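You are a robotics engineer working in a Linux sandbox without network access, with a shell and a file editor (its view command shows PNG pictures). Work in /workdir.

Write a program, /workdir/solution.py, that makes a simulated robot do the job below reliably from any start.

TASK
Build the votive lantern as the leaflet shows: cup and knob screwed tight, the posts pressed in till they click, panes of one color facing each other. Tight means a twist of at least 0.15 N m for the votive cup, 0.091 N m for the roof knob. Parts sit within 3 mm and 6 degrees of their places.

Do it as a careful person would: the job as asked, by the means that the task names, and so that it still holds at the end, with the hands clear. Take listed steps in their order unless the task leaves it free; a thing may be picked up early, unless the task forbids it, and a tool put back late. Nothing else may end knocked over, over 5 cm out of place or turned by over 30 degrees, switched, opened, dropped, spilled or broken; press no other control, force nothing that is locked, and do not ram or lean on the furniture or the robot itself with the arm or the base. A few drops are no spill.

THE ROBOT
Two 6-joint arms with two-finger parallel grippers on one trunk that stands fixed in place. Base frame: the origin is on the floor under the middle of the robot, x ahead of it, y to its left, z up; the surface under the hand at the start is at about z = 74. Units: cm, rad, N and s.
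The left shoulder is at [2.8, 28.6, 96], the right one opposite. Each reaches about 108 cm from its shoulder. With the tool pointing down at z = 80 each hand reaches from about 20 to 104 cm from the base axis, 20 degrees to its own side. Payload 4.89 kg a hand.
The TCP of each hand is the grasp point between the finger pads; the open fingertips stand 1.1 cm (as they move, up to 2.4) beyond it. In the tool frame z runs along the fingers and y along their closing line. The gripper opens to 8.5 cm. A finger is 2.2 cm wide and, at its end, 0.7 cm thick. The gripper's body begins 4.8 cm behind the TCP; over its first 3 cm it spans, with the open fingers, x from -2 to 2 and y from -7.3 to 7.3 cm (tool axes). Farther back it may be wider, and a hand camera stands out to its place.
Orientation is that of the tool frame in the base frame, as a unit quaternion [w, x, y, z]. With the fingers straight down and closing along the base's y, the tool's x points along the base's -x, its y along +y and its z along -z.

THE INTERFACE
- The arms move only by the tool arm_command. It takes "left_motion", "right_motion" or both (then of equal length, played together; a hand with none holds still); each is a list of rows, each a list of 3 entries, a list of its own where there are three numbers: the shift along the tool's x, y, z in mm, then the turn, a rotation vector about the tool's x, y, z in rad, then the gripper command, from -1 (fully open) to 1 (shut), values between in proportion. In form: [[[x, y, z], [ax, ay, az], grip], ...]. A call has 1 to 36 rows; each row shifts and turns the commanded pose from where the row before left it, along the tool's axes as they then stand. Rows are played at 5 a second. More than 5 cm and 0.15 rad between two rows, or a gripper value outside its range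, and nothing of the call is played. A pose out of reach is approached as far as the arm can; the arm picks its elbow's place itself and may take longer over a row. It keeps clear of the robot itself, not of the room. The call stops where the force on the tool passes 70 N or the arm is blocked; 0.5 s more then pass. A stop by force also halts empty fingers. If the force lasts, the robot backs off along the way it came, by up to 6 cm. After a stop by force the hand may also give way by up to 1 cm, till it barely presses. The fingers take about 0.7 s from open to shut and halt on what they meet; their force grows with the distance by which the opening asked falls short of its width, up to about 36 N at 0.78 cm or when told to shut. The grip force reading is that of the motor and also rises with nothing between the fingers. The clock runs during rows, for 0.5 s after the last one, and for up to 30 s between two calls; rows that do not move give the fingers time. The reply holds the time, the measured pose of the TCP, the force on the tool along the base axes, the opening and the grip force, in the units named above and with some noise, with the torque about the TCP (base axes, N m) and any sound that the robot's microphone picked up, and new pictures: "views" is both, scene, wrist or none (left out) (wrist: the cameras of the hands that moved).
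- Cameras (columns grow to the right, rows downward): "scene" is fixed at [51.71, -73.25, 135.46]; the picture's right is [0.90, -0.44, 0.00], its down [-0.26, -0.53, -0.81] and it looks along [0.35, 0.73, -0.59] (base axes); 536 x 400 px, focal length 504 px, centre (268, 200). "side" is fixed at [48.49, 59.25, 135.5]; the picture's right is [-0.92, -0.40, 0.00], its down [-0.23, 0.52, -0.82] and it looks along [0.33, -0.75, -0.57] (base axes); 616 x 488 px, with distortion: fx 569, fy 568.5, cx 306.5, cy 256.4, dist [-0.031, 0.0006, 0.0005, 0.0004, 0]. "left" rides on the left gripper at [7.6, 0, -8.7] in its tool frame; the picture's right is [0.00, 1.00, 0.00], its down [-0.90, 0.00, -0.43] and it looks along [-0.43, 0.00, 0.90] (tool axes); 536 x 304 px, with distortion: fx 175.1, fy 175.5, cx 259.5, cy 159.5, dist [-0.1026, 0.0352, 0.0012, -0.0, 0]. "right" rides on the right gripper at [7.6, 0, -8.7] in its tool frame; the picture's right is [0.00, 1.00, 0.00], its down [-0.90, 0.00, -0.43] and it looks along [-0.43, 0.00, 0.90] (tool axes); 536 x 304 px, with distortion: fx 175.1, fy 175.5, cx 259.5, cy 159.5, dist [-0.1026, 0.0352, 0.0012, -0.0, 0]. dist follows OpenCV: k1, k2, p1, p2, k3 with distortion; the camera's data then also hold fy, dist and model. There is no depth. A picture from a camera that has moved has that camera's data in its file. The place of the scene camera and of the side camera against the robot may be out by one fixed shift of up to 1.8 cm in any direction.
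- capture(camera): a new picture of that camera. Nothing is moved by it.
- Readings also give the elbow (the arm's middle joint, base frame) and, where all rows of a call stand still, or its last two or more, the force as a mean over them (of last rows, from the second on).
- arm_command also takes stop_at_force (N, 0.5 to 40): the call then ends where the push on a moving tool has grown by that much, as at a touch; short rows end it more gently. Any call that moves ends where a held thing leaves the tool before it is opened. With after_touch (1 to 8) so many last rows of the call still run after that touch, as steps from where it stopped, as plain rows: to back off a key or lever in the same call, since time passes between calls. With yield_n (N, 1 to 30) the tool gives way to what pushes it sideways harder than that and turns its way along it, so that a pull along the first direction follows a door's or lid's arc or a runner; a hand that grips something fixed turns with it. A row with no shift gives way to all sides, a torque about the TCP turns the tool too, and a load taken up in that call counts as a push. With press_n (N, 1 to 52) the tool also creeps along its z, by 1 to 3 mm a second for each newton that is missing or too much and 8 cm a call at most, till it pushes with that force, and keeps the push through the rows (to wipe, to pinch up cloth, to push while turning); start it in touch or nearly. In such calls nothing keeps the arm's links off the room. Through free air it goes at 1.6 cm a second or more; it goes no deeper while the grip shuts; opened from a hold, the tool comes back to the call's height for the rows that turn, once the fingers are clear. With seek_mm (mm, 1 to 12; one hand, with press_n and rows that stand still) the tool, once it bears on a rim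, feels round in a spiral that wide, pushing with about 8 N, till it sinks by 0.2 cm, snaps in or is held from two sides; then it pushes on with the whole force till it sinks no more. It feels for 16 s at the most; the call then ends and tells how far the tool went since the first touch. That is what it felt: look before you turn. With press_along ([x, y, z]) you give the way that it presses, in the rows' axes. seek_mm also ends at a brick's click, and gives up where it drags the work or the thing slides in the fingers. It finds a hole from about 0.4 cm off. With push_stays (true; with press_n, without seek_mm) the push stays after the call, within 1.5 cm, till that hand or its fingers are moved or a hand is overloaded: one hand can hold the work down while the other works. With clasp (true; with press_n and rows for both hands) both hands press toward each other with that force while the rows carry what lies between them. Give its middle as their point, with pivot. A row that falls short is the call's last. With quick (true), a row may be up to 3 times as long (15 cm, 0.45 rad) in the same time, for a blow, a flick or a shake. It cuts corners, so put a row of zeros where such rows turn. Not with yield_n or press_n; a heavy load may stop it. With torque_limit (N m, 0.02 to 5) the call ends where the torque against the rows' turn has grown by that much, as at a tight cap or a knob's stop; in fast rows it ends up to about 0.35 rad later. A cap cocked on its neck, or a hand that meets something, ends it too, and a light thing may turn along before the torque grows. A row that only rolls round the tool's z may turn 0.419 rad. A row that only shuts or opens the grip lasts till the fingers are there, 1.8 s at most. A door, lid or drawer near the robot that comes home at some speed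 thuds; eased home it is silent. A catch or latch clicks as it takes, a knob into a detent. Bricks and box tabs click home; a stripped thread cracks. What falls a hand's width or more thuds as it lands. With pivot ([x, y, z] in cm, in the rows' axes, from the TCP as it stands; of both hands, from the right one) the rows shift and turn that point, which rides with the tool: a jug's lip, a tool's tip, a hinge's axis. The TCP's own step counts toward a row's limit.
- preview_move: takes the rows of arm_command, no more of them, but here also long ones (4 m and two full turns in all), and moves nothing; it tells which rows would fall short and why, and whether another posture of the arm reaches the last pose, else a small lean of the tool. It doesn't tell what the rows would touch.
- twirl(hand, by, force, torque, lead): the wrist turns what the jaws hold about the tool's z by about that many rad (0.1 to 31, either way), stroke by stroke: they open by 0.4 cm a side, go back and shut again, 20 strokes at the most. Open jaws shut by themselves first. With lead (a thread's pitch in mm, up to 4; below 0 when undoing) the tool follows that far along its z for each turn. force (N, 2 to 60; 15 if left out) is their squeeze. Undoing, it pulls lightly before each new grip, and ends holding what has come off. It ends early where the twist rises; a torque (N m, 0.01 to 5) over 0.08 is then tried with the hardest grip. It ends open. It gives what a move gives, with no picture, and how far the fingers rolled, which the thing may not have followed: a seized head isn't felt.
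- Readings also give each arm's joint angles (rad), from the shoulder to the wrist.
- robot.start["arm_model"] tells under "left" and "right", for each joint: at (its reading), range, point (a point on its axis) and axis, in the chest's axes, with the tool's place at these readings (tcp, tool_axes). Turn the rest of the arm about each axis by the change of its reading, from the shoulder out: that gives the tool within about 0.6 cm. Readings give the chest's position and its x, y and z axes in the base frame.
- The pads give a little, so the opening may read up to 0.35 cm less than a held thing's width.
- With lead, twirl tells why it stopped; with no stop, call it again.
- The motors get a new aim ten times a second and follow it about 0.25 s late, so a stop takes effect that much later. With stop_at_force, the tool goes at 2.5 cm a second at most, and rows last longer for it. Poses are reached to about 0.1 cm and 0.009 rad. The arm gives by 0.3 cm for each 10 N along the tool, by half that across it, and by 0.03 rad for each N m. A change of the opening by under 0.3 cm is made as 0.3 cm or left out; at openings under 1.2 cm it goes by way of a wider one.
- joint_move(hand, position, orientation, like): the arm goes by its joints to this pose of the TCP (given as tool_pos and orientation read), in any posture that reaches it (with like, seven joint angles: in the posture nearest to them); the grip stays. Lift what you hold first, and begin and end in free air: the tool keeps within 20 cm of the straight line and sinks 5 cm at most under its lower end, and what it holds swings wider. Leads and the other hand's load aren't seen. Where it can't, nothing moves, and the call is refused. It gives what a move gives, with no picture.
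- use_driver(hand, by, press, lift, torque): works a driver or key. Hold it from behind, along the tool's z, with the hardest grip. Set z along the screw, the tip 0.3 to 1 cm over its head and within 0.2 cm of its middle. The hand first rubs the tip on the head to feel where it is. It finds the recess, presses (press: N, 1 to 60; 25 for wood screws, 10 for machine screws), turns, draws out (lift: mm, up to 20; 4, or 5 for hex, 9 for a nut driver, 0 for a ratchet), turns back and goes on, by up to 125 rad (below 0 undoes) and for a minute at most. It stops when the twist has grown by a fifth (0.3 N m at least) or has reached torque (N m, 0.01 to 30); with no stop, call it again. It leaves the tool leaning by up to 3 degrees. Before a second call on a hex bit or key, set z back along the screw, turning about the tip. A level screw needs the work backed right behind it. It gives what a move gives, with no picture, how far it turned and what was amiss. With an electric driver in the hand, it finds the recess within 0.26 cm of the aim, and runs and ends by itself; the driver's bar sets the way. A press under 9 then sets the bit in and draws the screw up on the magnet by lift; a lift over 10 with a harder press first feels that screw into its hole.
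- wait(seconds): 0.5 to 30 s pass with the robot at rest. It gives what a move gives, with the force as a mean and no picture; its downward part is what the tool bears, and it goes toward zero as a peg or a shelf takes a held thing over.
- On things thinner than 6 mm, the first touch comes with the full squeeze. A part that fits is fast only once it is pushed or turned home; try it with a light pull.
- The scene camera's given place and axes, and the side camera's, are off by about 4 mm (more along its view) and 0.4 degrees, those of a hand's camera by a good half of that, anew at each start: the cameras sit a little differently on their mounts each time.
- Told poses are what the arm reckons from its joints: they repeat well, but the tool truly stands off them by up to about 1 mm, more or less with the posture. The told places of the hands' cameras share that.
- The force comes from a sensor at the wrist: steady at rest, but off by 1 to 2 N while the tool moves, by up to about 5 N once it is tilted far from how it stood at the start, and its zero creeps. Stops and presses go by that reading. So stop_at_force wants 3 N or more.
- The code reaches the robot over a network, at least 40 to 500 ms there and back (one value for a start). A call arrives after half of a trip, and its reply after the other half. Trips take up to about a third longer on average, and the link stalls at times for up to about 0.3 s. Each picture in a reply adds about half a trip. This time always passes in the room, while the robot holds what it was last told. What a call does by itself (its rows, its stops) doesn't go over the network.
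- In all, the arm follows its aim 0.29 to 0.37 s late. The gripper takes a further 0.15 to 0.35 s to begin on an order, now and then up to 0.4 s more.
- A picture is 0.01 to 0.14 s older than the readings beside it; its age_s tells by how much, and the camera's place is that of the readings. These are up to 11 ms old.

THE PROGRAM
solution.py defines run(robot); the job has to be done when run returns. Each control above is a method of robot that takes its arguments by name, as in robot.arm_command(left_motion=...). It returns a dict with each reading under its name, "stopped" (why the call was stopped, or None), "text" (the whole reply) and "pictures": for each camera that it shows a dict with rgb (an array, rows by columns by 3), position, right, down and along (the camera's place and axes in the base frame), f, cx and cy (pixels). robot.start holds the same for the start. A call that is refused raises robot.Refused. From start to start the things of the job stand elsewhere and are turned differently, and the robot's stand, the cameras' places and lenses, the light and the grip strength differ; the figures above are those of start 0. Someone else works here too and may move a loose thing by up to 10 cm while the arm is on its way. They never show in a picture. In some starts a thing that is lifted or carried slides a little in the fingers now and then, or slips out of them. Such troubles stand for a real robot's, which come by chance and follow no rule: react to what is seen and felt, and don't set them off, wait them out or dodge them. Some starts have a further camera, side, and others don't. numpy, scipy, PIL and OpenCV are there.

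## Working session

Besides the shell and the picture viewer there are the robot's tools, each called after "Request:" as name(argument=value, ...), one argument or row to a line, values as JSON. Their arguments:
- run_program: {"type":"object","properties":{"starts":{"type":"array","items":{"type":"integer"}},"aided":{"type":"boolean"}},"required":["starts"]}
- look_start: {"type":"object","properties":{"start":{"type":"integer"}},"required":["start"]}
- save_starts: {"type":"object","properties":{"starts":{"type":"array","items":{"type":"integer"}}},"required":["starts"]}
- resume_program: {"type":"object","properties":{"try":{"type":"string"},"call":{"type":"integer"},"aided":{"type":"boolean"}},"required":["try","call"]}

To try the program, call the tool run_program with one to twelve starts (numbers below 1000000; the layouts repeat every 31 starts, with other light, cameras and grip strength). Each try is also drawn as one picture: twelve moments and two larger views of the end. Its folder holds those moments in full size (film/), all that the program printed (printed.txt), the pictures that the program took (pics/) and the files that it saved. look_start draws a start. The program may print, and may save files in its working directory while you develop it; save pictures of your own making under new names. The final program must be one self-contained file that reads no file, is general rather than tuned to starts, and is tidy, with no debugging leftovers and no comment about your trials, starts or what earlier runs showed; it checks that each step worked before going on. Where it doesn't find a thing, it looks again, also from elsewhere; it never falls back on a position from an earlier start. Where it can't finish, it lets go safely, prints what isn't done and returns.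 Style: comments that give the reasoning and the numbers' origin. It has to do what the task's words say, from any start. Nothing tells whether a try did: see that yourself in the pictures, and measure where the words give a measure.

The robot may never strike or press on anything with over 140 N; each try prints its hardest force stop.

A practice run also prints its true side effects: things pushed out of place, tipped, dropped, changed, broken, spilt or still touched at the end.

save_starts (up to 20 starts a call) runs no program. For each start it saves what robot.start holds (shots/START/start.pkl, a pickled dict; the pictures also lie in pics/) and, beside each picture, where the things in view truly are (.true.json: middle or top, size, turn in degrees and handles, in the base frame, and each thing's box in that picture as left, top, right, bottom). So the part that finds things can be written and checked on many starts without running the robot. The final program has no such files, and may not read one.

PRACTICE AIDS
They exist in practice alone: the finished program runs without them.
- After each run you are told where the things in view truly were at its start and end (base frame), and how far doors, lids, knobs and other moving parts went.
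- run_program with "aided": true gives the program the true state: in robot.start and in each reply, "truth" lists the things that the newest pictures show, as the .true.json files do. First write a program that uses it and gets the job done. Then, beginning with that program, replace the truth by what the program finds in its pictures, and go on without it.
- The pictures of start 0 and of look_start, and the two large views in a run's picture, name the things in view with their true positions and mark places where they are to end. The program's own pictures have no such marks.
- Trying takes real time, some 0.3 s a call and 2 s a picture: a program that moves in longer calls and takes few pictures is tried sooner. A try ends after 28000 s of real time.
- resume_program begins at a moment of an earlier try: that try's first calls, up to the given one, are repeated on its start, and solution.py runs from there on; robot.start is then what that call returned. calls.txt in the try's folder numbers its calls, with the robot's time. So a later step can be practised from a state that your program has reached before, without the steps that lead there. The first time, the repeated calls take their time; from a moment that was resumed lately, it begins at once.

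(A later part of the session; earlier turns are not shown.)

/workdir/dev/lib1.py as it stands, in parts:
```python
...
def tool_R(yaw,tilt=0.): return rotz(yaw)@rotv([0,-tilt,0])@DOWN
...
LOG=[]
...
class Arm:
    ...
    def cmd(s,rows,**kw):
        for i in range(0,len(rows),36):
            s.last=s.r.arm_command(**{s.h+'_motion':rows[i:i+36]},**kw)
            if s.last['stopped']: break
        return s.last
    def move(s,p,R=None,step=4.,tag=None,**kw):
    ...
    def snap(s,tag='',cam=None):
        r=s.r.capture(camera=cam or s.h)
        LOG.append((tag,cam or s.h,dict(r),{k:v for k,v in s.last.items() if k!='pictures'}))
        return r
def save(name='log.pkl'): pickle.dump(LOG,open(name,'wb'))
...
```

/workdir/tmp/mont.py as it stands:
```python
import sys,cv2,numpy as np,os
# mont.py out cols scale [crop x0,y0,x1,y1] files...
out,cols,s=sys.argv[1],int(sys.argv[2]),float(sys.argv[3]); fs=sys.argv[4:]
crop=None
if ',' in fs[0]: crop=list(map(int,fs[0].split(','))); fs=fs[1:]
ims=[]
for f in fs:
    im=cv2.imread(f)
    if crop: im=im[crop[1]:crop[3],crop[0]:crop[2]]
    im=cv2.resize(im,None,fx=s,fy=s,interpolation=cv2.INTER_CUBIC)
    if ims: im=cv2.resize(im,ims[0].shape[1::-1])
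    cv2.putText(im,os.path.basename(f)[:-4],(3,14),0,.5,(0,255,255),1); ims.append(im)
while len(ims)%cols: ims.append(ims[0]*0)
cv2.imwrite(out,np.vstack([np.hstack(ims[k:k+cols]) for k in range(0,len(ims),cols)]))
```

View /workdir/tmp/b.png

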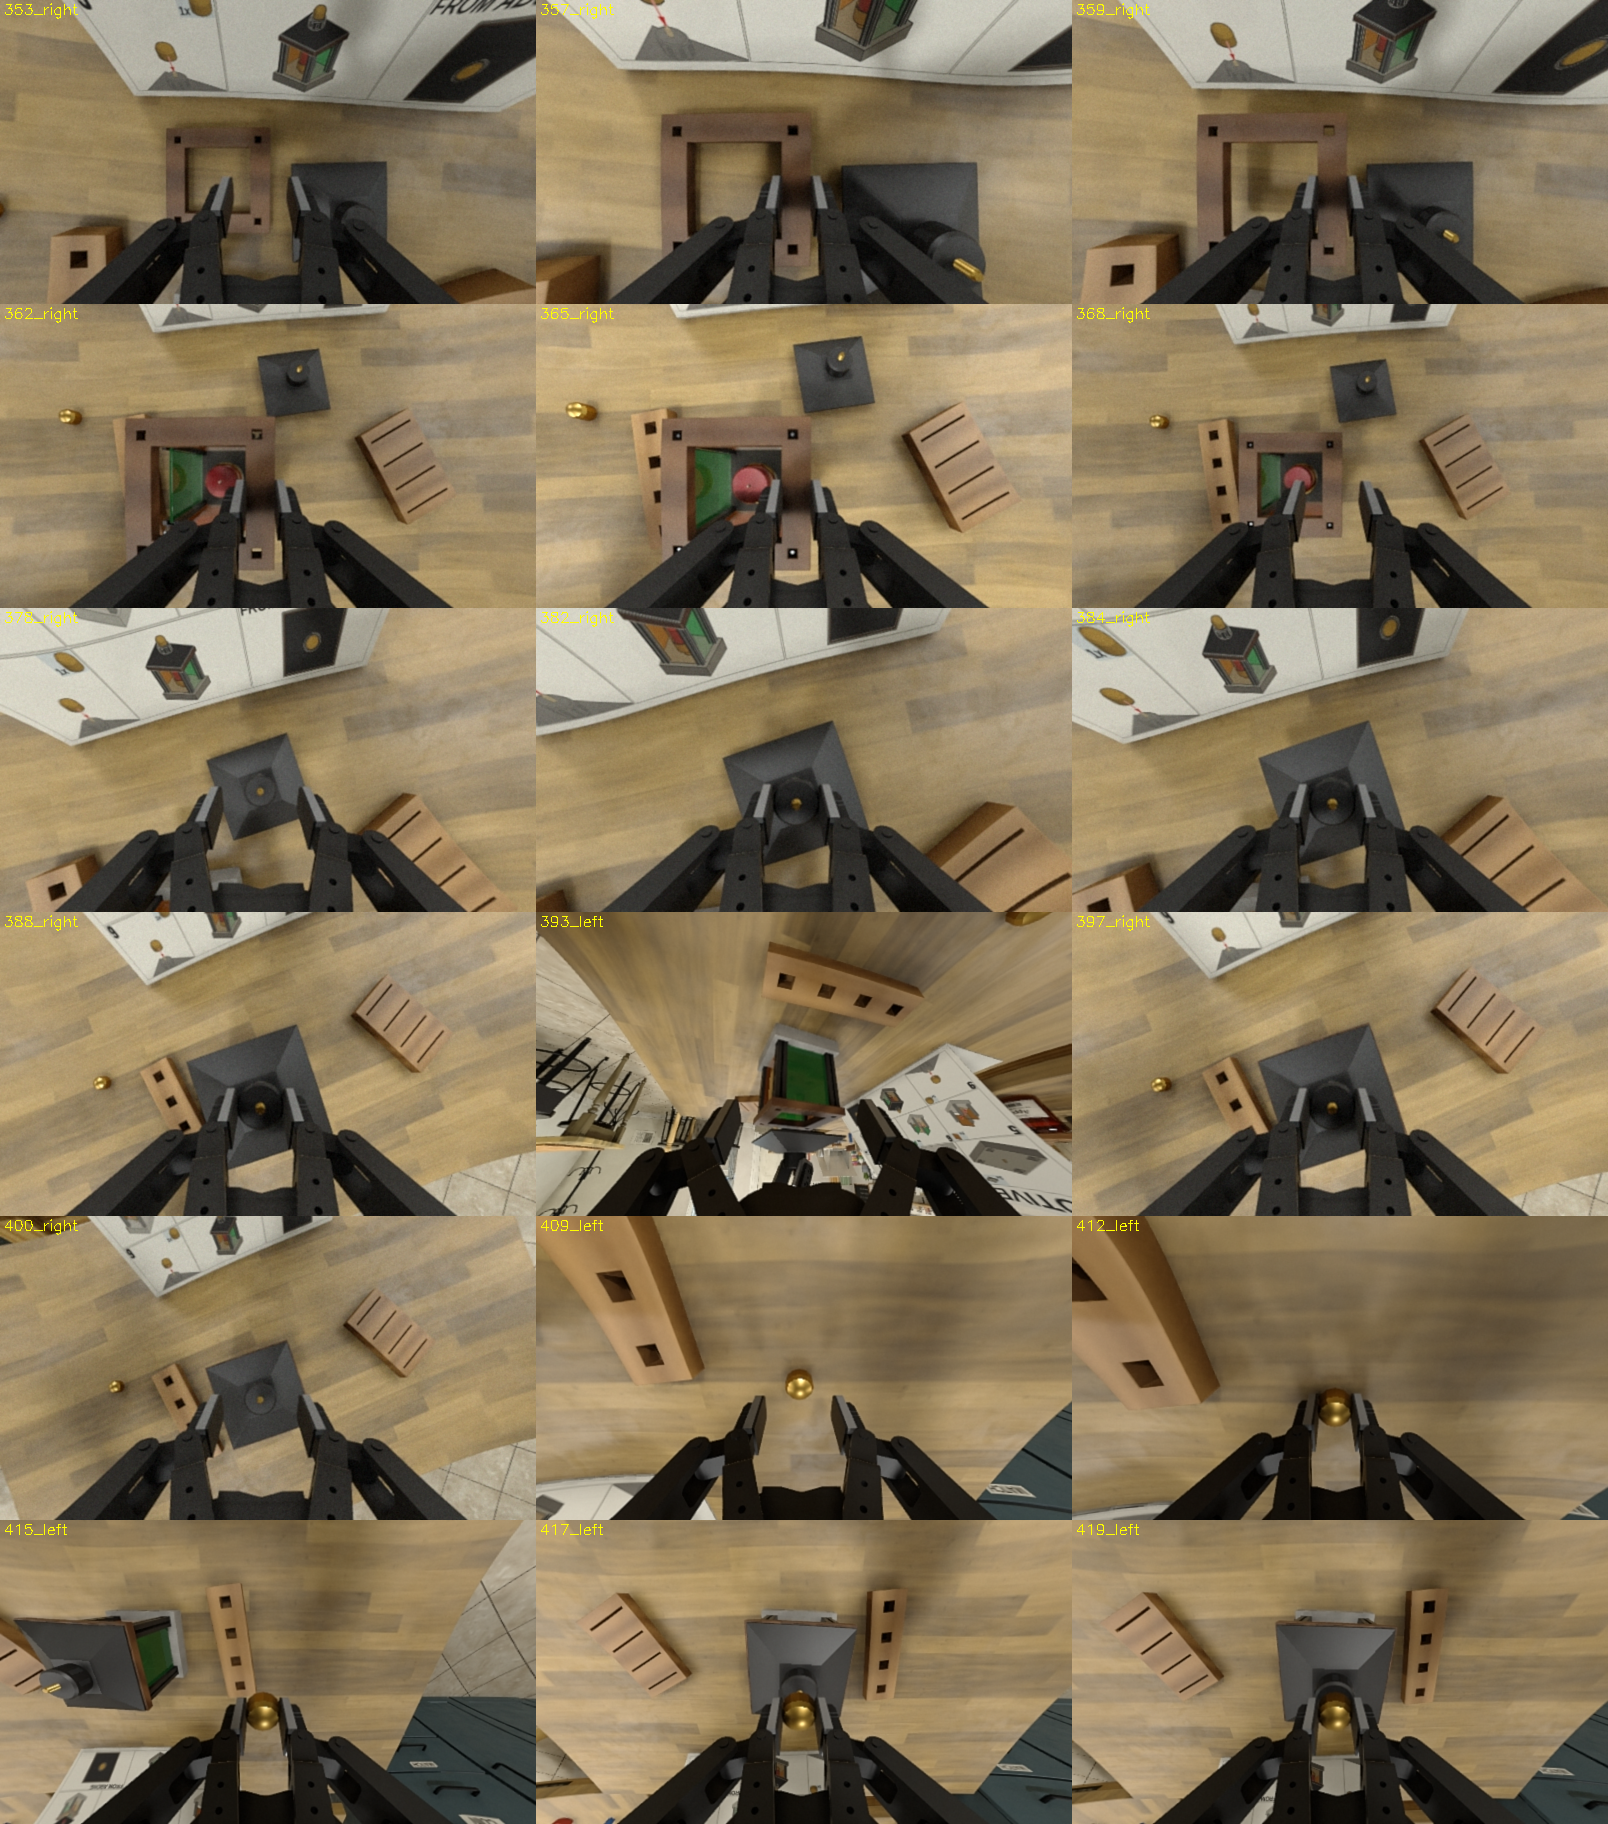

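```bash
cd /workdir; cat > dev/ex8.py <<'E'
def run(robot):
    A={'left':Arm(robot,'left'),'right':Arm(robot,'right')}
    T={}
    def note(r):
        for t in r['truth']: T[(t['name'],tuple(t['centre']))]=t
    note(robot.start)
    def look(a,p,R,tag):
        a.move(p,R); a.cmd([[Z,Z,a.g]]); note(a.snap(tag))
    A['right'].move([40,-52,103],tool_R(0))
    for h,s in (('left',1),('right',-1)):
        a=A[h]
        for p in ([62,30*s,101],[84,30*s,99],[80,5*s,99],[60,5*s,101]): look(a,p,tool_R(0),'survey')
        B=[t for t in T.values() if t['name']=='lantern base'][0]['centre']
        o=np.array([6,42*s]); d=np.array(B[:2])-o; hd=math.atan2(d[1],d[0]); e=d/np.linalg.norm(d)
        def at(back,z):
            r=min(np.linalg.norm(d)-back,87); return list(o+e*r)+[z]
        look(a,at(0,91),tool_R(hd),'cal'); look(a,at(0,91),tool_R(hd+1.5),'cal'); a.move(at(0,91),tool_R(hd)); look(a,at(0,91),tool_R(hd-1.5),'cal');  a.move(at(0,91),tool_R(hd)); look(a,at(-3,94),tool_R(hd,0.4),'cal')
        a.move([55,30*s,103],tool_R(0)); a.move([40,52*s,103],tool_R(0))
    note(a.snap('fixed','scene'))
    LOG.append(('truth',list(T.values()),robot.start))
    save()
E
cat dev/lib1.py dev/ex8.py > solution.py
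```

```text
(no output)
```

Request:
run_program(
  starts=[1,2,3,4,6,8,9,11,16,21,23,26],
  aided=true,
)

```text
start 1: the program ran to its end; ended at 84 s after 58 calls; force stops 0; side effects: none; picture: runs/010_start1/film.png
truly, at the start (base frame, cm): lantern base middle [78.2, -3.6, 76.0], turned -86.0 degrees; votive candle middle [57.8, -3.2, 76.1], turned 42.0 degrees; orange glass pane middle [83.4, -26.3, 79.3], turned -88.0 degrees; green glass pane middle [87.8, -26.2, 79.3], turned -88.0 degrees; orange glass pane middle [92.2, -26.0, 79.3], turned -88.0 degrees; green glass pane middle [96.6, -25.8, 79.3], turned -88.0 degrees; lantern top frame middle [94.2, 4.0, 74.6], turned -177.0 degrees; lantern roof middle [94.6, -10.9, 76.8], turned -100.0 degrees; votive cup middle [67.4, 28.2, 75.7], turned -28.0 degrees; lantern post middle [79.1, 25.2, 80.5], turned -27.0 degrees; lantern post middle [83.5, 22.9, 80.5], turned -27.0 degrees; lantern post middle [88.0, 20.6, 80.5], turned -27.0 degrees; lantern post middle [92.4, 18.3, 80.5], turned -27.0 degrees; roof knob middle [71.5, -15.9, 75.0], turned -114.0 degrees; glass pane holder middle [90.0, -26.1, 75.1], turned -88.0 degrees; lantern post holder middle [85.8, 21.7, 75.2], turned -27.0 degrees
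truly, at the end (base frame, cm): lantern base middle [78.2, -3.6, 76.0], turned -86.0 degrees; votive candle middle [57.8, -3.2, 76.1], turned 42.0 degrees; orange glass pane middle [83.4, -26.3, 79.3], turned -88.0 degrees; green glass pane middle [87.8, -26.2, 79.3], turned -88.0 degrees; orange glass pane middle [92.2, -26.0, 79.3], turned -88.0 degrees; green glass pane middle [96.6, -25.8, 79.3], turned -88.0 degrees; lantern top frame middle [94.2, 4.0, 74.6], turned -177.0 degrees; lantern roof middle [94.6, -10.9, 76.8], turned -100.0 degrees; votive cup middle [67.4, 28.2, 75.7], turned -28.0 degrees; lantern post middle [79.1, 25.2, 80.5], turned -27.0 degrees; lantern post middle [83.5, 22.9, 80.5], turned -27.0 degrees; lantern post middle [88.0, 20.6, 80.5], turned -27.0 degrees; lantern post middle [92.4, 18.3, 80.5], turned -27.0 degrees; roof knob middle [71.5, -15.9, 75.0], turned -114.0 degrees

start 2: the program ran to its end; ended at 86 s after 58 calls; force stops 0; side effects: none; picture: runs/010_start2/film.png
truly, at the start (base frame, cm): lantern base middle [64.3, 13.2, 76.0], turned 88.0 degrees; votive candle middle [69.0, -16.3, 76.1], turned 16.0 degrees; orange glass pane middle [84.1, -23.7, 79.3], turned -94.0 degrees; green glass pane middle [88.5, -24.1, 79.3], turned -94.0 degrees; orange glass pane middle [92.9, -24.4, 79.3], turned -94.0 degrees; green glass pane middle [97.3, -24.7, 79.3], turned -94.0 degrees; lantern top frame middle [80.6, 2.8, 74.6], turned -116.0 degrees; lantern roof middle [96.1, -7.7, 76.8], turned -90.0 degrees; votive cup middle [91.1, 26.6, 75.7], turned -35.0 degrees; lantern post middle [75.7, 16.3, 80.5], turned -4.0 degrees; lantern post middle [80.6, 16.0, 80.5], turned -4.0 degrees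; lantern post middle [85.6, 15.7, 80.5], turned -4.0 degrees; lantern post middle [90.6, 15.3, 80.5], turned -4.0 degrees; roof knob middle [81.0, -13.8, 75.0], turned -60.0 degrees
truly, at the end (base frame, cm): lantern base middle [64.3, 13.2, 76.0], turned 88.0 degrees; votive candle middle [69.0, -16.3, 76.1], turned 16.0 degrees; orange glass pane middle [84.1, -23.7, 79.3], turned -94.0 degrees; green glass pane middle [88.5, -24.1, 79.3], turned -94.0 degrees; orange glass pane middle [92.9, -24.4, 79.3], turned -94.0 degrees; green glass pane middle [97.3, -24.7, 79.3], turned -94.0 degrees; lantern top frame middle [80.6, 2.8, 74.6], turned -116.0 degrees; lantern roof middle [96.1, -7.7, 76.8], turned -90.0 degrees; votive cup middle [91.1, 26.6, 75.7], turned -35.0 degrees; lantern post middle [75.7, 16.3, 80.5], turned -4.0 degrees; lantern post middle [80.6, 16.0, 80.5], turned -4.0 degrees; lantern post middle [85.6, 15.7, 80.5], turned -4.0 degrees; lantern post middle [90.6, 15.3, 80.5], turned -4.0 degrees; roof knob middle [81.0, -13.8, 75.0], turned -60.0 degrees
  off [-0.16  0.08  0.05] [0.004 0.002 0.   ]

start 3: the program ran to its end; ended at 84 s after 58 calls; force stops 0; side effects: none; picture: runs/010_start3/film.png
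truly, at the start (base frame, cm): lantern base middle [61.3, -9.5, 76.0], turned -13.0 degrees; votive candle middle [87.7, -30.3, 76.1], turned 19.0 degrees; orange glass pane middle [64.6, -30.3, 79.3], turned -72.0 degrees; green glass pane middle [68.7, -28.9, 79.3], turned -72.0 degrees; orange glass pane middle [72.9, -27.6, 79.3], turned -72.0 degrees; green glass pane middle [77.1, -26.3, 79.3], turned -72.0 degrees; lantern top frame middle [90.0, 5.3, 74.6], turned -83.0 degrees; lantern roof middle [93.6, -10.0, 76.8], turned -75.0 degrees; votive cup middle [61.4, 7.7, 75.7], turned 132.0 degrees; lantern post middle [77.8, 22.2, 80.5], turned -22.0 degrees; lantern post middle [82.4, 20.4, 80.5], turned -22.0 degrees; lantern post middle [87.1, 18.5, 80.5], turned -22.0 degrees; lantern post middle [91.7, 16.7, 80.5], turned -22.0 degrees; roof knob middle [72.2, -16.0, 75.0], turned 165.0 degrees; glass pane holder middle [70.8, -28.3, 75.1], turned -72.0 degrees; lantern post holder middle [84.7, 19.5, 75.2], turned -22.0 degrees
truly, at the end (base frame, cm): lantern base middle [61.3, -9.5, 76.0], turned -13.0 degrees; votive candle middle [87.7, -30.3, 76.1], turned 19.0 degrees; orange glass pane middle [64.6, -30.3, 79.3], turned -72.0 degrees; green glass pane middle [68.7, -28.9, 79.3], turned -72.0 degrees; orange glass pane middle [72.9, -27.6, 79.3], turned -72.0 degrees; green glass pane middle [77.1, -26.3, 79.3], turned -72.0 degrees; lantern top frame middle [90.0, 5.3, 74.6], turned -83.0 degrees; lantern roof middle [93.6, -10.0, 76.8], turned -75.0 degrees; votive cup middle [61.4, 7.7, 75.7], turned 132.0 degrees; lantern post middle [77.8, 22.2, 80.5], turned -22.0 degrees; lantern post middle [82.4, 20.4, 80.5], turned -22.0 degrees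; lantern post middle [87.1, 18.5, 80.5], turned -22.0 degrees; lantern post middle [91.7, 16.7, 80.5], turned -22.0 degrees; roof knob middle [72.2, -16.0, 75.0], turned 165.0 degrees

start 4: the program ran to its end; ended at 102 s after 58 calls; force stops 0; side effects: none; picture: runs/010_start4/film.png
truly, at the start (base frame, cm): lantern base middle [76.2, 5.4, 76.0], turned -80.0 degrees; votive candle middle [59.9, 8.1, 76.1], turned 138.0 degrees; orange glass pane middle [80.2, -18.7, 79.3], turned -109.0 degrees; green glass pane middle [84.4, -20.1, 79.3], turned -109.0 degrees; orange glass pane middle [88.5, -21.6, 79.3], turned -109.0 degrees; green glass pane middle [92.7, -23.0, 79.3], turned -109.0 degrees; lantern top frame middle [93.0, 13.5, 74.6], turned -100.0 degrees; lantern roof middle [92.3, -5.1, 76.8], turned 8.0 degrees; votive cup middle [63.8, -5.1, 75.7], turned 97.0 degrees; lantern post middle [68.7, 25.6, 80.5], turned 10.0 degrees; lantern post middle [73.6, 26.5, 80.5], turned 10.0 degrees; lantern post middle [78.6, 27.3, 80.5], turned 10.0 degrees; lantern post middle [83.5, 28.2, 80.5], turned 10.0 degrees; roof knob middle [98.5, 34.0, 75.0], turned 28.0 degrees; lantern post holder middle [76.1, 26.9, 75.2], turned 10.0 degrees
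truly, at the end (base frame, cm): lantern base middle [76.2, 5.4, 76.0], turned -80.0 degrees; votive candle middle [59.9, 8.1, 76.1], turned 138.0 degrees; orange glass pane middle [80.2, -18.7, 79.3], turned -109.0 degrees; green glass pane middle [84.4, -20.1, 79.3], turned -109.0 degrees; orange glass pane middle [88.5, -21.6, 79.3], turned -109.0 degrees; green glass pane middle [92.7, -23.0, 79.3], turned -109.0 degrees; lantern top frame middle [93.0, 13.5, 74.6], turned -100.0 degrees; lantern roof middle [92.3, -5.1, 76.8], turned 8.0 degrees; votive cup middle [63.8, -5.1, 75.7], turned 97.0 degrees; lantern post middle [68.7, 25.6, 80.5], turned 10.0 degrees; lantern post middle [73.6, 26.5, 80.5], turned 10.0 degrees; lantern post middle [78.6, 27.3, 80.5], turned 10.0 degrees; lantern post middle [83.5, 28.2, 80.5], turned 10.0 degrees; roof knob middle [98.5, 34.0, 75.0], turned 28.0 degrees
  off [ 0.07 -0.11  0.03] [ 0.002  0.002 -0.002]
  off [ 0.12 -0.08 -0.03] [ 0.002  0.004 -0.002]
  off [ 0.13 -0.06  0.  ] [-0.001 -0.002 -0.002]
  off [ 0.13 -0.09  0.01] [-0.002  0.001 -0.001]
  off [ 0.13 -0.06  0.04] [-0.002  0.001 -0.001]
  off [ 0.12 -0.06  0.  ] [-0.003 -0.001 -0.001]
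  off [ 0.12 -0.07 -0.01] [-0.001  0.002  0.001]

start 6: the program ran to its end; ended at 92 s after 58 calls; force stops 0; side effects: none; picture: runs/010_start6/film.png
truly, at the start (base frame, cm): lantern base middle [61.6, -7.6, 76.0], turned -176.0 degrees; votive candle middle [74.3, -14.0, 76.1], turned -78.0 degrees; orange glass pane middle [63.3, -39.2, 79.3], turned -81.0 degrees; green glass pane middle [67.6, -38.5, 79.3], turned -81.0 degrees; orange glass pane middle [71.9, -37.8, 79.3], turned -81.0 degrees; green glass pane middle [76.3, -37.0, 79.3], turned -81.0 degrees; lantern top frame middle [90.3, -5.9, 74.6], turned -96.0 degrees; lantern roof middle [87.9, -21.5, 76.8], turned -125.0 degrees; votive cup middle [65.8, 11.1, 75.7], turned 164.0 degrees; lantern post middle [74.7, 8.3, 80.5], turned -9.0 degrees; lantern post middle [79.6, 7.5, 80.5], turned -9.0 degrees; lantern post middle [84.5, 6.8, 80.5], turned -9.0 degrees; lantern post middle [89.5, 6.0, 80.5], turned -9.0 degrees; roof knob middle [99.6, 8.4, 75.0], turned 118.0 degrees; lantern post holder middle [82.1, 7.1, 75.2], turned -9.0 degrees; glass pane holder middle [69.8, -38.1, 75.1], turned -81.0 degrees
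truly, at the end (base frame, cm): lantern base middle [61.6, -7.6, 76.0], turned -176.0 degrees; votive candle middle [74.3, -14.0, 76.1], turned -78.0 degrees; orange glass pane middle [63.3, -39.2, 79.3], turned -81.0 degrees; green glass pane middle [67.6, -38.5, 79.3], turned -81.0 degrees; orange glass pane middle [71.9, -37.8, 79.3], turned -81.0 degrees; green glass pane middle [76.3, -37.0, 79.3], turned -81.0 degrees; lantern top frame middle [90.3, -5.9, 74.6], turned -96.0 degrees; lantern roof middle [87.9, -21.5, 76.8], turned -125.0 degrees; votive cup middle [65.8, 11.1, 75.7], turned 164.0 degrees; lantern post middle [74.7, 8.3, 80.5], turned -9.0 degrees; lantern post middle [79.6, 7.5, 80.5], turned -9.0 degrees; lantern post middle [84.5, 6.8, 80.5], turned -9.0 degrees; lantern post middle [89.5, 6.0, 80.5], turned -9.0 degrees; roof knob middle [99.6, 8.4, 75.0], turned 118.0 degrees; glass pane holder middle [69.8, -38.1, 75.1], turned -81.0 degrees
  off [ 0.14  0.01 -0.03] [0.004 0.002 0.   ]

start 8: the program ran to its end; ended at 99 s after 58 calls; force stops 0; side effects: none; picture: runs/010_start8/film.png
truly, at the start (base frame, cm): lantern base middle [66.7, 10.6, 76.0], turned -112.0 degrees; votive candle middle [83.0, -4.2, 76.1], turned 2.0 degrees; orange glass pane middle [81.0, -19.5, 79.3], turned -82.0 degrees; green glass pane middle [85.3, -18.9, 79.3], turned -82.0 degrees; orange glass pane middle [89.7, -18.2, 79.3], turned -82.0 degrees; green glass pane middle [94.0, -17.6, 79.3], turned -82.0 degrees; lantern top frame middle [91.9, 15.3, 74.6], turned -110.0 degrees; lantern roof middle [97.9, -1.5, 76.8], turned -83.0 degrees; votive cup middle [87.5, 37.9, 75.7], turned -97.0 degrees; lantern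 post middle [79.4, 27.8, 80.5], turned 3.0 degrees; lantern post middle [84.4, 28.1, 80.5], turned 3.0 degrees; lantern post middle [89.4, 28.3, 80.5], turned 3.0 degrees; lantern post middle [94.4, 28.6, 80.5], turned 3.0 degrees; roof knob middle [102.4, 32.5, 75.0], turned 95.0 degrees; lantern post holder middle [86.9, 28.2, 75.2], turned 3.0 degrees
truly, at the end (base frame, cm): lantern base middle [66.7, 10.6, 76.0], turned -112.0 degrees; votive candle middle [83.0, -4.2, 76.1], turned 2.0 degrees; orange glass pane middle [81.0, -19.5, 79.3], turned -82.0 degrees; green glass pane middle [85.3, -18.9, 79.3], turned -82.0 degrees; orange glass pane middle [89.7, -18.2, 79.3], turned -82.0 degrees; green glass pane middle [94.0, -17.6, 79.3], turned -82.0 degrees; lantern top frame middle [91.9, 15.3, 74.6], turned -110.0 degrees; lantern roof middle [97.9, -1.5, 76.8], turned -83.0 degrees; votive cup middle [87.5, 37.9, 75.7], turned -97.0 degrees; lantern post middle [79.4, 27.8, 80.5], turned 3.0 degrees; lantern post middle [84.4, 28.1, 80.5], turned 3.0 degrees; lantern post middle [89.4, 28.3, 80.5], turned 3.0 degrees; lantern post middle [94.4, 28.6, 80.5], turned 3.0 degrees; roof knob middle [102.4, 32.5, 75.0], turned 95.0 degrees
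  off [-0.13  0.1  -0.01] [0.004 0.004 0.   ]

start 9: the program ran to its end; ended at 95 s after 58 calls; force stops 0; side effects: none; picture: runs/010_start9/film.png
truly, at the start (base frame, cm): lantern base middle [63.9, -23.1, 76.0], turned 90.0 degrees; votive candle middle [71.2, -7.1, 76.1], turned 138.0 degrees; orange glass pane middle [84.0, -28.4, 79.3], turned -102.0 degrees; green glass pane middle [88.3, -29.3, 79.3], turned -102.0 degrees; orange glass pane middle [92.6, -30.2, 79.3], turned -102.0 degrees; green glass pane middle [96.9, -31.1, 79.3], turned -102.0 degrees; lantern top frame middle [88.0, -10.0, 74.6], turned -59.0 degrees; lantern roof middle [66.6, 4.7, 76.8], turned 176.0 degrees; votive cup middle [65.7, 16.3, 75.7], turned 20.0 degrees; lantern post middle [78.1, 13.4, 80.5], turned 0.0 degrees; lantern post middle [83.1, 13.4, 80.5], turned 0.0 degrees; lantern post middle [88.1, 13.4, 80.5], turned 0.0 degrees; lantern post middle [93.1, 13.4, 80.5], turned 0.0 degrees; roof knob middle [83.7, 23.1, 75.0], turned -133.0 degrees; glass pane holder middle [90.4, -29.7, 75.1], turned -102.0 degrees
truly, at the end (base frame, cm): lantern base middle [63.9, -23.1, 76.0], turned 90.0 degrees; votive candle middle [71.2, -7.1, 76.1], turned 138.0 degrees; orange glass pane middle [84.0, -28.4, 79.3], turned -102.0 degrees; green glass pane middle [88.3, -29.3, 79.3], turned -102.0 degrees; orange glass pane middle [92.6, -30.2, 79.3], turned -102.0 degrees; green glass pane middle [96.9, -31.1, 79.3], turned -102.0 degrees; lantern top frame middle [88.0, -10.0, 74.6], turned -59.0 degrees; lantern roof middle [66.6, 4.7, 76.8], turned 176.0 degrees; votive cup middle [65.7, 16.3, 75.7], turned 20.0 degrees; lantern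 post middle [78.1, 13.4, 80.5], turned 0.0 degrees; lantern post middle [83.1, 13.4, 80.5], turned 0.0 degrees; lantern post middle [88.1, 13.4, 80.5], turned 0.0 degrees; lantern post middle [93.1, 13.4, 80.5], turned 0.0 degrees; roof knob middle [83.7, 23.1, 75.0], turned -133.0 degrees

start 11: the program ran to its end; ended at 85 s after 58 calls; force stops 0; side effects: none; picture: runs/010_start11/film.png
truly, at the start (base frame, cm): lantern base middle [60.4, -17.4, 76.0], turned -23.0 degrees; votive candle middle [98.1, -38.5, 76.1], turned -127.0 degrees; orange glass pane middle [74.0, -36.2, 79.3], turned -94.0 degrees; green glass pane middle [78.4, -36.5, 79.3], turned -94.0 degrees; orange glass pane middle [82.8, -36.9, 79.3], turned -94.0 degrees; green glass pane middle [87.2, -37.2, 79.3], turned -94.0 degrees; lantern top frame middle [94.2, -6.3, 74.6], turned -82.0 degrees; lantern roof middle [93.5, -23.2, 76.8], turned 87.0 degrees; votive cup middle [73.5, -24.5, 75.7], turned 127.0 degrees; lantern post middle [66.2, 3.6, 80.5], turned 6.0 degrees; lantern post middle [71.2, 4.1, 80.5], turned 6.0 degrees; lantern post middle [76.2, 4.7, 80.5], turned 6.0 degrees; lantern post middle [81.1, 5.2, 80.5], turned 6.0 degrees; roof knob middle [89.1, 12.5, 75.0], turned -164.0 degrees; glass pane holder middle [80.6, -36.7, 75.1], turned -94.0 degrees; lantern post holder middle [73.7, 4.4, 75.2], turned 6.0 degrees
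truly, at the end (base frame, cm): lantern base middle [60.4, -17.4, 76.0], turned -23.0 degrees; votive candle middle [98.1, -38.5, 76.1], turned -127.0 degrees; orange glass pane middle [74.0, -36.2, 79.3], turned -94.0 degrees; green glass pane middle [78.4, -36.5, 79.3], turned -94.0 degrees; orange glass pane middle [82.8, -36.9, 79.3], turned -94.0 degrees; green glass pane middle [87.2, -37.2, 79.3], turned -94.0 degrees; lantern top frame middle [94.2, -6.3, 74.6], turned -82.0 degrees; lantern roof middle [93.5, -23.2, 76.8], turned 87.0 degrees; votive cup middle [73.5, -24.5, 75.7], turned 127.0 degrees; lantern post middle [66.2, 3.6, 80.5], turned 6.0 degrees; lantern post middle [71.2, 4.1, 80.5], turned 6.0 degrees; lantern post middle [76.2, 4.7, 80.5], turned 6.0 degrees; lantern post middle [81.1, 5.2, 80.5], turned 6.0 degrees; roof knob middle [89.1, 12.5, 75.0], turned -164.0 degrees
  off [-0.04  0.11  0.07] [-0.004 -0.002 -0.002]
  off [0.12 0.06 0.08] [ 0.003 -0.001  0.004]

start 16: the program ran to its end; ended at 75 s after 58 calls; force stops 0; side effects: none; picture: runs/010_start16/film.png
truly, at the start (base frame, cm): lantern base middle [68.9, 11.6, 76.0], turned 178.0 degrees; votive candle middle [89.6, -14.0, 76.1], turned 2.0 degrees; orange glass pane middle [68.4, -34.3, 79.3], turned -95.0 degrees; green glass pane middle [72.8, -34.7, 79.3], turned -95.0 degrees; orange glass pane middle [77.2, -35.1, 79.3], turned -95.0 degrees; green glass pane middle [81.6, -35.5, 79.3], turned -95.0 degrees; lantern top frame middle [96.7, -2.9, 74.6], turned 0.0 degrees; lantern roof middle [96.4, -30.5, 76.8], turned -116.0 degrees; votive cup middle [71.1, -12.3, 75.7], turned 145.0 degrees; lantern post middle [68.8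, 0.1, 80.5], turned 1.0 degrees; lantern post middle [73.8, 0.1, 80.5], turned 1.0 degrees; lantern post middle [78.8, 0.2, 80.5], turned 1.0 degrees; lantern post middle [83.8, 0.2, 80.5], turned 1.0 degrees; roof knob middle [77.5, -21.5, 75.0], turned 90.0 degrees; glass pane holder middle [75.0, -34.9, 75.1], turned -95.0 degrees; lantern post holder middle [76.3, 0.2, 75.2], turned 1.0 degrees
truly, at the end (base frame, cm): lantern base middle [68.9, 11.6, 76.0], turned 178.0 degrees; votive candle middle [89.6, -14.0, 76.1], turned 2.0 degrees; orange glass pane middle [68.4, -34.3, 79.3], turned -95.0 degrees; green glass pane middle [72.8, -34.7, 79.3], turned -95.0 degrees; orange glass pane middle [77.2, -35.1, 79.3], turned -95.0 degrees; green glass pane middle [81.6, -35.5, 79.3], turned -95.0 degrees; lantern top frame middle [96.7, -2.9, 74.6], turned 0.0 degrees; lantern roof middle [96.4, -30.5, 76.8], turned -116.0 degrees; votive cup middle [71.1, -12.3, 75.7], turned 145.0 degrees; lantern post middle [68.8, 0.1, 80.5], turned 1.0 degrees; lantern post middle [73.8, 0.1, 80.5], turned 1.0 degrees; lantern post middle [78.8, 0.2, 80.5], turned 1.0 degrees; lantern post middle [83.8, 0.2, 80.5], turned 1.0 degrees; roof knob middle [77.5, -21.5, 75.0], turned 90.0 degrees
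  off [ 0.11  0.08 -0.02] [ 0.     0.    -0.006]
  off [0.08 0.1  0.04] [-0.     0.001  0.004]
  off [ 0.01 -0.12 -0.07] [0. 0. 0.]
  off [-0.04 -0.03 -0.14] [-0.004 -0.006  0.003]
  off [ 0.1  -0.07 -0.1 ] [0.006 0.002 0.006]

start 21: the program ran to its end; ended at 75 s after 58 calls; force stops 0; side effects: none; picture: runs/010_start21/film.png
truly, at the start (base frame, cm): lantern base middle [78.8, -6.7, 76.0], turned 176.0 degrees; votive candle middle [91.5, -41.7, 76.1], turned -134.0 degrees; orange glass pane middle [69.3, -30.7, 79.3], turned -88.0 degrees; green glass pane middle [73.7, -30.6, 79.3], turned -88.0 degrees; orange glass pane middle [78.1, -30.5, 79.3], turned -88.0 degrees; green glass pane middle [82.5, -30.3, 79.3], turned -88.0 degrees; lantern top frame middle [94.2, -1.3, 74.6], turned -93.0 degrees; lantern roof middle [93.5, -16.3, 76.8], turned -86.0 degrees; votive cup middle [60.2, -12.8, 75.7], turned -12.0 degrees; lantern post middle [77.9, 12.0, 80.5], turned 20.0 degrees; lantern post middle [82.6, 13.7, 80.5], turned 20.0 degrees; lantern post middle [87.3, 15.4, 80.5], turned 20.0 degrees; lantern post middle [92.0, 17.2, 80.5], turned 20.0 degrees; roof knob middle [63.5, -27.6, 75.0], turned 117.0 degrees; glass pane holder middle [75.9, -30.5, 75.1], turned -88.0 degrees; lantern post holder middle [85.0, 14.6, 75.2], turned 20.0 degrees
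truly, at the end (base frame, cm): lantern base middle [78.8, -6.7, 76.0], turned 176.0 degrees; votive candle middle [91.5, -41.7, 76.1], turned -134.0 degrees; orange glass pane middle [69.3, -30.7, 79.3], turned -88.0 degrees; green glass pane middle [73.7, -30.6, 79.3], turned -88.0 degrees; orange glass pane middle [78.1, -30.5, 79.3], turned -88.0 degrees; green glass pane middle [82.5, -30.3, 79.3], turned -88.0 degrees; lantern top frame middle [94.2, -1.3, 74.6], turned -93.0 degrees; lantern roof middle [93.5, -16.3, 76.8], turned -86.0 degrees; votive cup middle [60.2, -12.8, 75.7], turned -12.0 degrees; lantern post middle [77.9, 12.0, 80.5], turned 20.0 degrees; lantern post middle [82.6, 13.7, 80.5], turned 20.0 degrees; lantern post middle [87.3, 15.4, 80.5], turned 20.0 degrees; lantern post middle [92.0, 17.2, 80.5], turned 20.0 degrees; roof knob middle [63.5, -27.6, 75.0], turned 117.0 degrees
  off [-0.03 -0.03 -0.14] [-0.004  0.002 -0.002]

start 23: the program ran to its end; ended at 77 s after 58 calls; force stops 0; side effects: none; picture: runs/010_start23/film.png
truly, at the start (base frame, cm): lantern base middle [84.0, -2.6, 76.0], turned -36.0 degrees; votive candle middle [65.8, 4.2, 76.1], turned 119.0 degrees; orange glass pane middle [90.0, -24.8, 79.3], turned -81.0 degrees; green glass pane middle [94.4, -24.0, 79.3], turned -81.0 degrees; orange glass pane middle [98.7, -23.3, 79.3], turned -81.0 degrees; green glass pane middle [103.0, -22.6, 79.3], turned -81.0 degrees; lantern top frame middle [91.1, 13.0, 74.6], turned -46.0 degrees; lantern roof middle [101.8, 2.2, 76.8], turned 25.0 degrees; votive cup middle [73.3, -13.6, 75.7], turned -109.0 degrees; lantern post middle [73.1, 15.8, 80.5], turned 39.0 degrees; lantern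 post middle [77.0, 18.9, 80.5], turned 39.0 degrees; lantern post middle [80.8, 22.1, 80.5], turned 39.0 degrees; lantern post middle [84.7, 25.3, 80.5], turned 39.0 degrees; roof knob middle [72.6, 1.5, 75.0], turned 66.0 degrees; lantern post holder middle [78.9, 20.5, 75.2], turned 39.0 degrees
truly, at the end (base frame, cm): lantern base middle [84.0, -2.6, 76.0], turned -36.0 degrees; votive candle middle [65.8, 4.2, 76.1], turned 119.0 degrees; orange glass pane middle [90.0, -24.8, 79.3], turned -81.0 degrees; green glass pane middle [94.4, -24.0, 79.3], turned -81.0 degrees; orange glass pane middle [98.7, -23.3, 79.3], turned -81.0 degrees; green glass pane middle [103.0, -22.6, 79.3], turned -81.0 degrees; lantern top frame middle [91.1, 13.0, 74.6], turned -46.0 degrees; lantern roof middle [101.8, 2.2, 76.8], turned 25.0 degrees; votive cup middle [73.3, -13.6, 75.7], turned -109.0 degrees; lantern post middle [73.1, 15.8, 80.5], turned 39.0 degrees; lantern post middle [77.0, 18.9, 80.5], turned 39.0 degrees; lantern post middle [80.8, 22.1, 80.5], turned 39.0 degrees; lantern post middle [84.7, 25.3, 80.5], turned 39.0 degrees; roof knob middle [72.6, 1.5, 75.0], turned 66.0 degrees

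start 26: the program ran to its end; ended at 73 s after 58 calls; force stops 0; side effects: none; picture: runs/010_start26/film.png
truly, at the start (base frame, cm): lantern base middle [70.7, 4.2, 76.0], turned -84.0 degrees; votive candle middle [75.2, -9.8, 76.1], turned 9.0 degrees; orange glass pane middle [75.5, -22.0, 79.3], turned -115.0 degrees; green glass pane middle [79.5, -23.8, 79.3], turned -115.0 degrees; orange glass pane middle [83.5, -25.6, 79.3], turned -115.0 degrees; green glass pane middle [87.5, -27.5, 79.3], turned -115.0 degrees; lantern top frame middle [88.2, 9.0, 74.6], turned -25.0 degrees; lantern roof middle [89.4, -6.8, 76.8], turned -103.0 degrees; votive cup middle [57.4, 7.5, 75.7], turned -25.0 degrees; lantern post middle [76.8, 22.9, 80.5], turned 37.0 degrees; lantern post middle [80.8, 25.8, 80.5], turned 37.0 degrees; lantern post middle [84.9, 28.8, 80.5], turned 37.0 degrees; lantern post middle [88.9, 31.8, 80.5], turned 37.0 degrees; roof knob middle [56.4, 15.1, 75.0], turned -128.0 degrees; glass pane holder middle [81.5, -24.7, 75.1], turned -115.0 degrees; lantern post holder middle [82.8, 27.3, 75.2], turned 37.0 degrees
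truly, at the end (base frame, cm): lantern base middle [70.7, 4.2, 76.0], turned -84.0 degrees; votive candle middle [75.2, -9.8, 76.1], turned 9.0 degrees; orange glass pane middle [75.5, -22.0, 79.3], turned -115.0 degrees; green glass pane middle [79.5, -23.8, 79.3], turned -115.0 degrees; orange glass pane middle [83.5, -25.6, 79.3], turned -115.0 degrees; green glass pane middle [87.5, -27.5, 79.3], turned -115.0 degrees; lantern top frame middle [88.2, 9.0, 74.6], turned -25.0 degrees; lantern roof middle [89.4, -6.8, 76.8], turned -103.0 degrees; votive cup middle [57.4, 7.5, 75.7], turned -25.0 degrees; lantern post middle [76.8, 22.9, 80.5], turned 37.0 degrees; lantern post middle [80.8, 25.8, 80.5], turned 37.0 degrees; lantern post middle [84.9, 28.8, 80.5], turned 37.0 degrees; lantern post middle [88.9, 31.8, 80.5], turned 37.0 degrees; roof knob middle [56.4, 15.1, 75.0], turned -128.0 degrees
  off [ 0.09 -0.05 -0.11] [-0.006  0.004  0.   ]
  off [0.1  0.08 0.06] [-0.002  0.002  0.   ]
```

```bash
cd /workdir; ls runs; du -sh runs; df -h . | tail -1; P=$(ls -d runs/*start23)/pics; python3 tmp/mont.py tmp/b.png 3 1 $(ls $P/*{left,right,scene}.png | sort | tail -17)
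```

```text
003_start0
004_start0
005_start0
006_start0
007_start0
008_start0
009_start0
010_start1
010_start11
010_start16
010_start2
010_start21
010_start23
010_start26
010_start3
010_start4
010_start6
010_start8
010_start9
442M	runs
/dev/vda        252G  2.0G   80G   3% /
```

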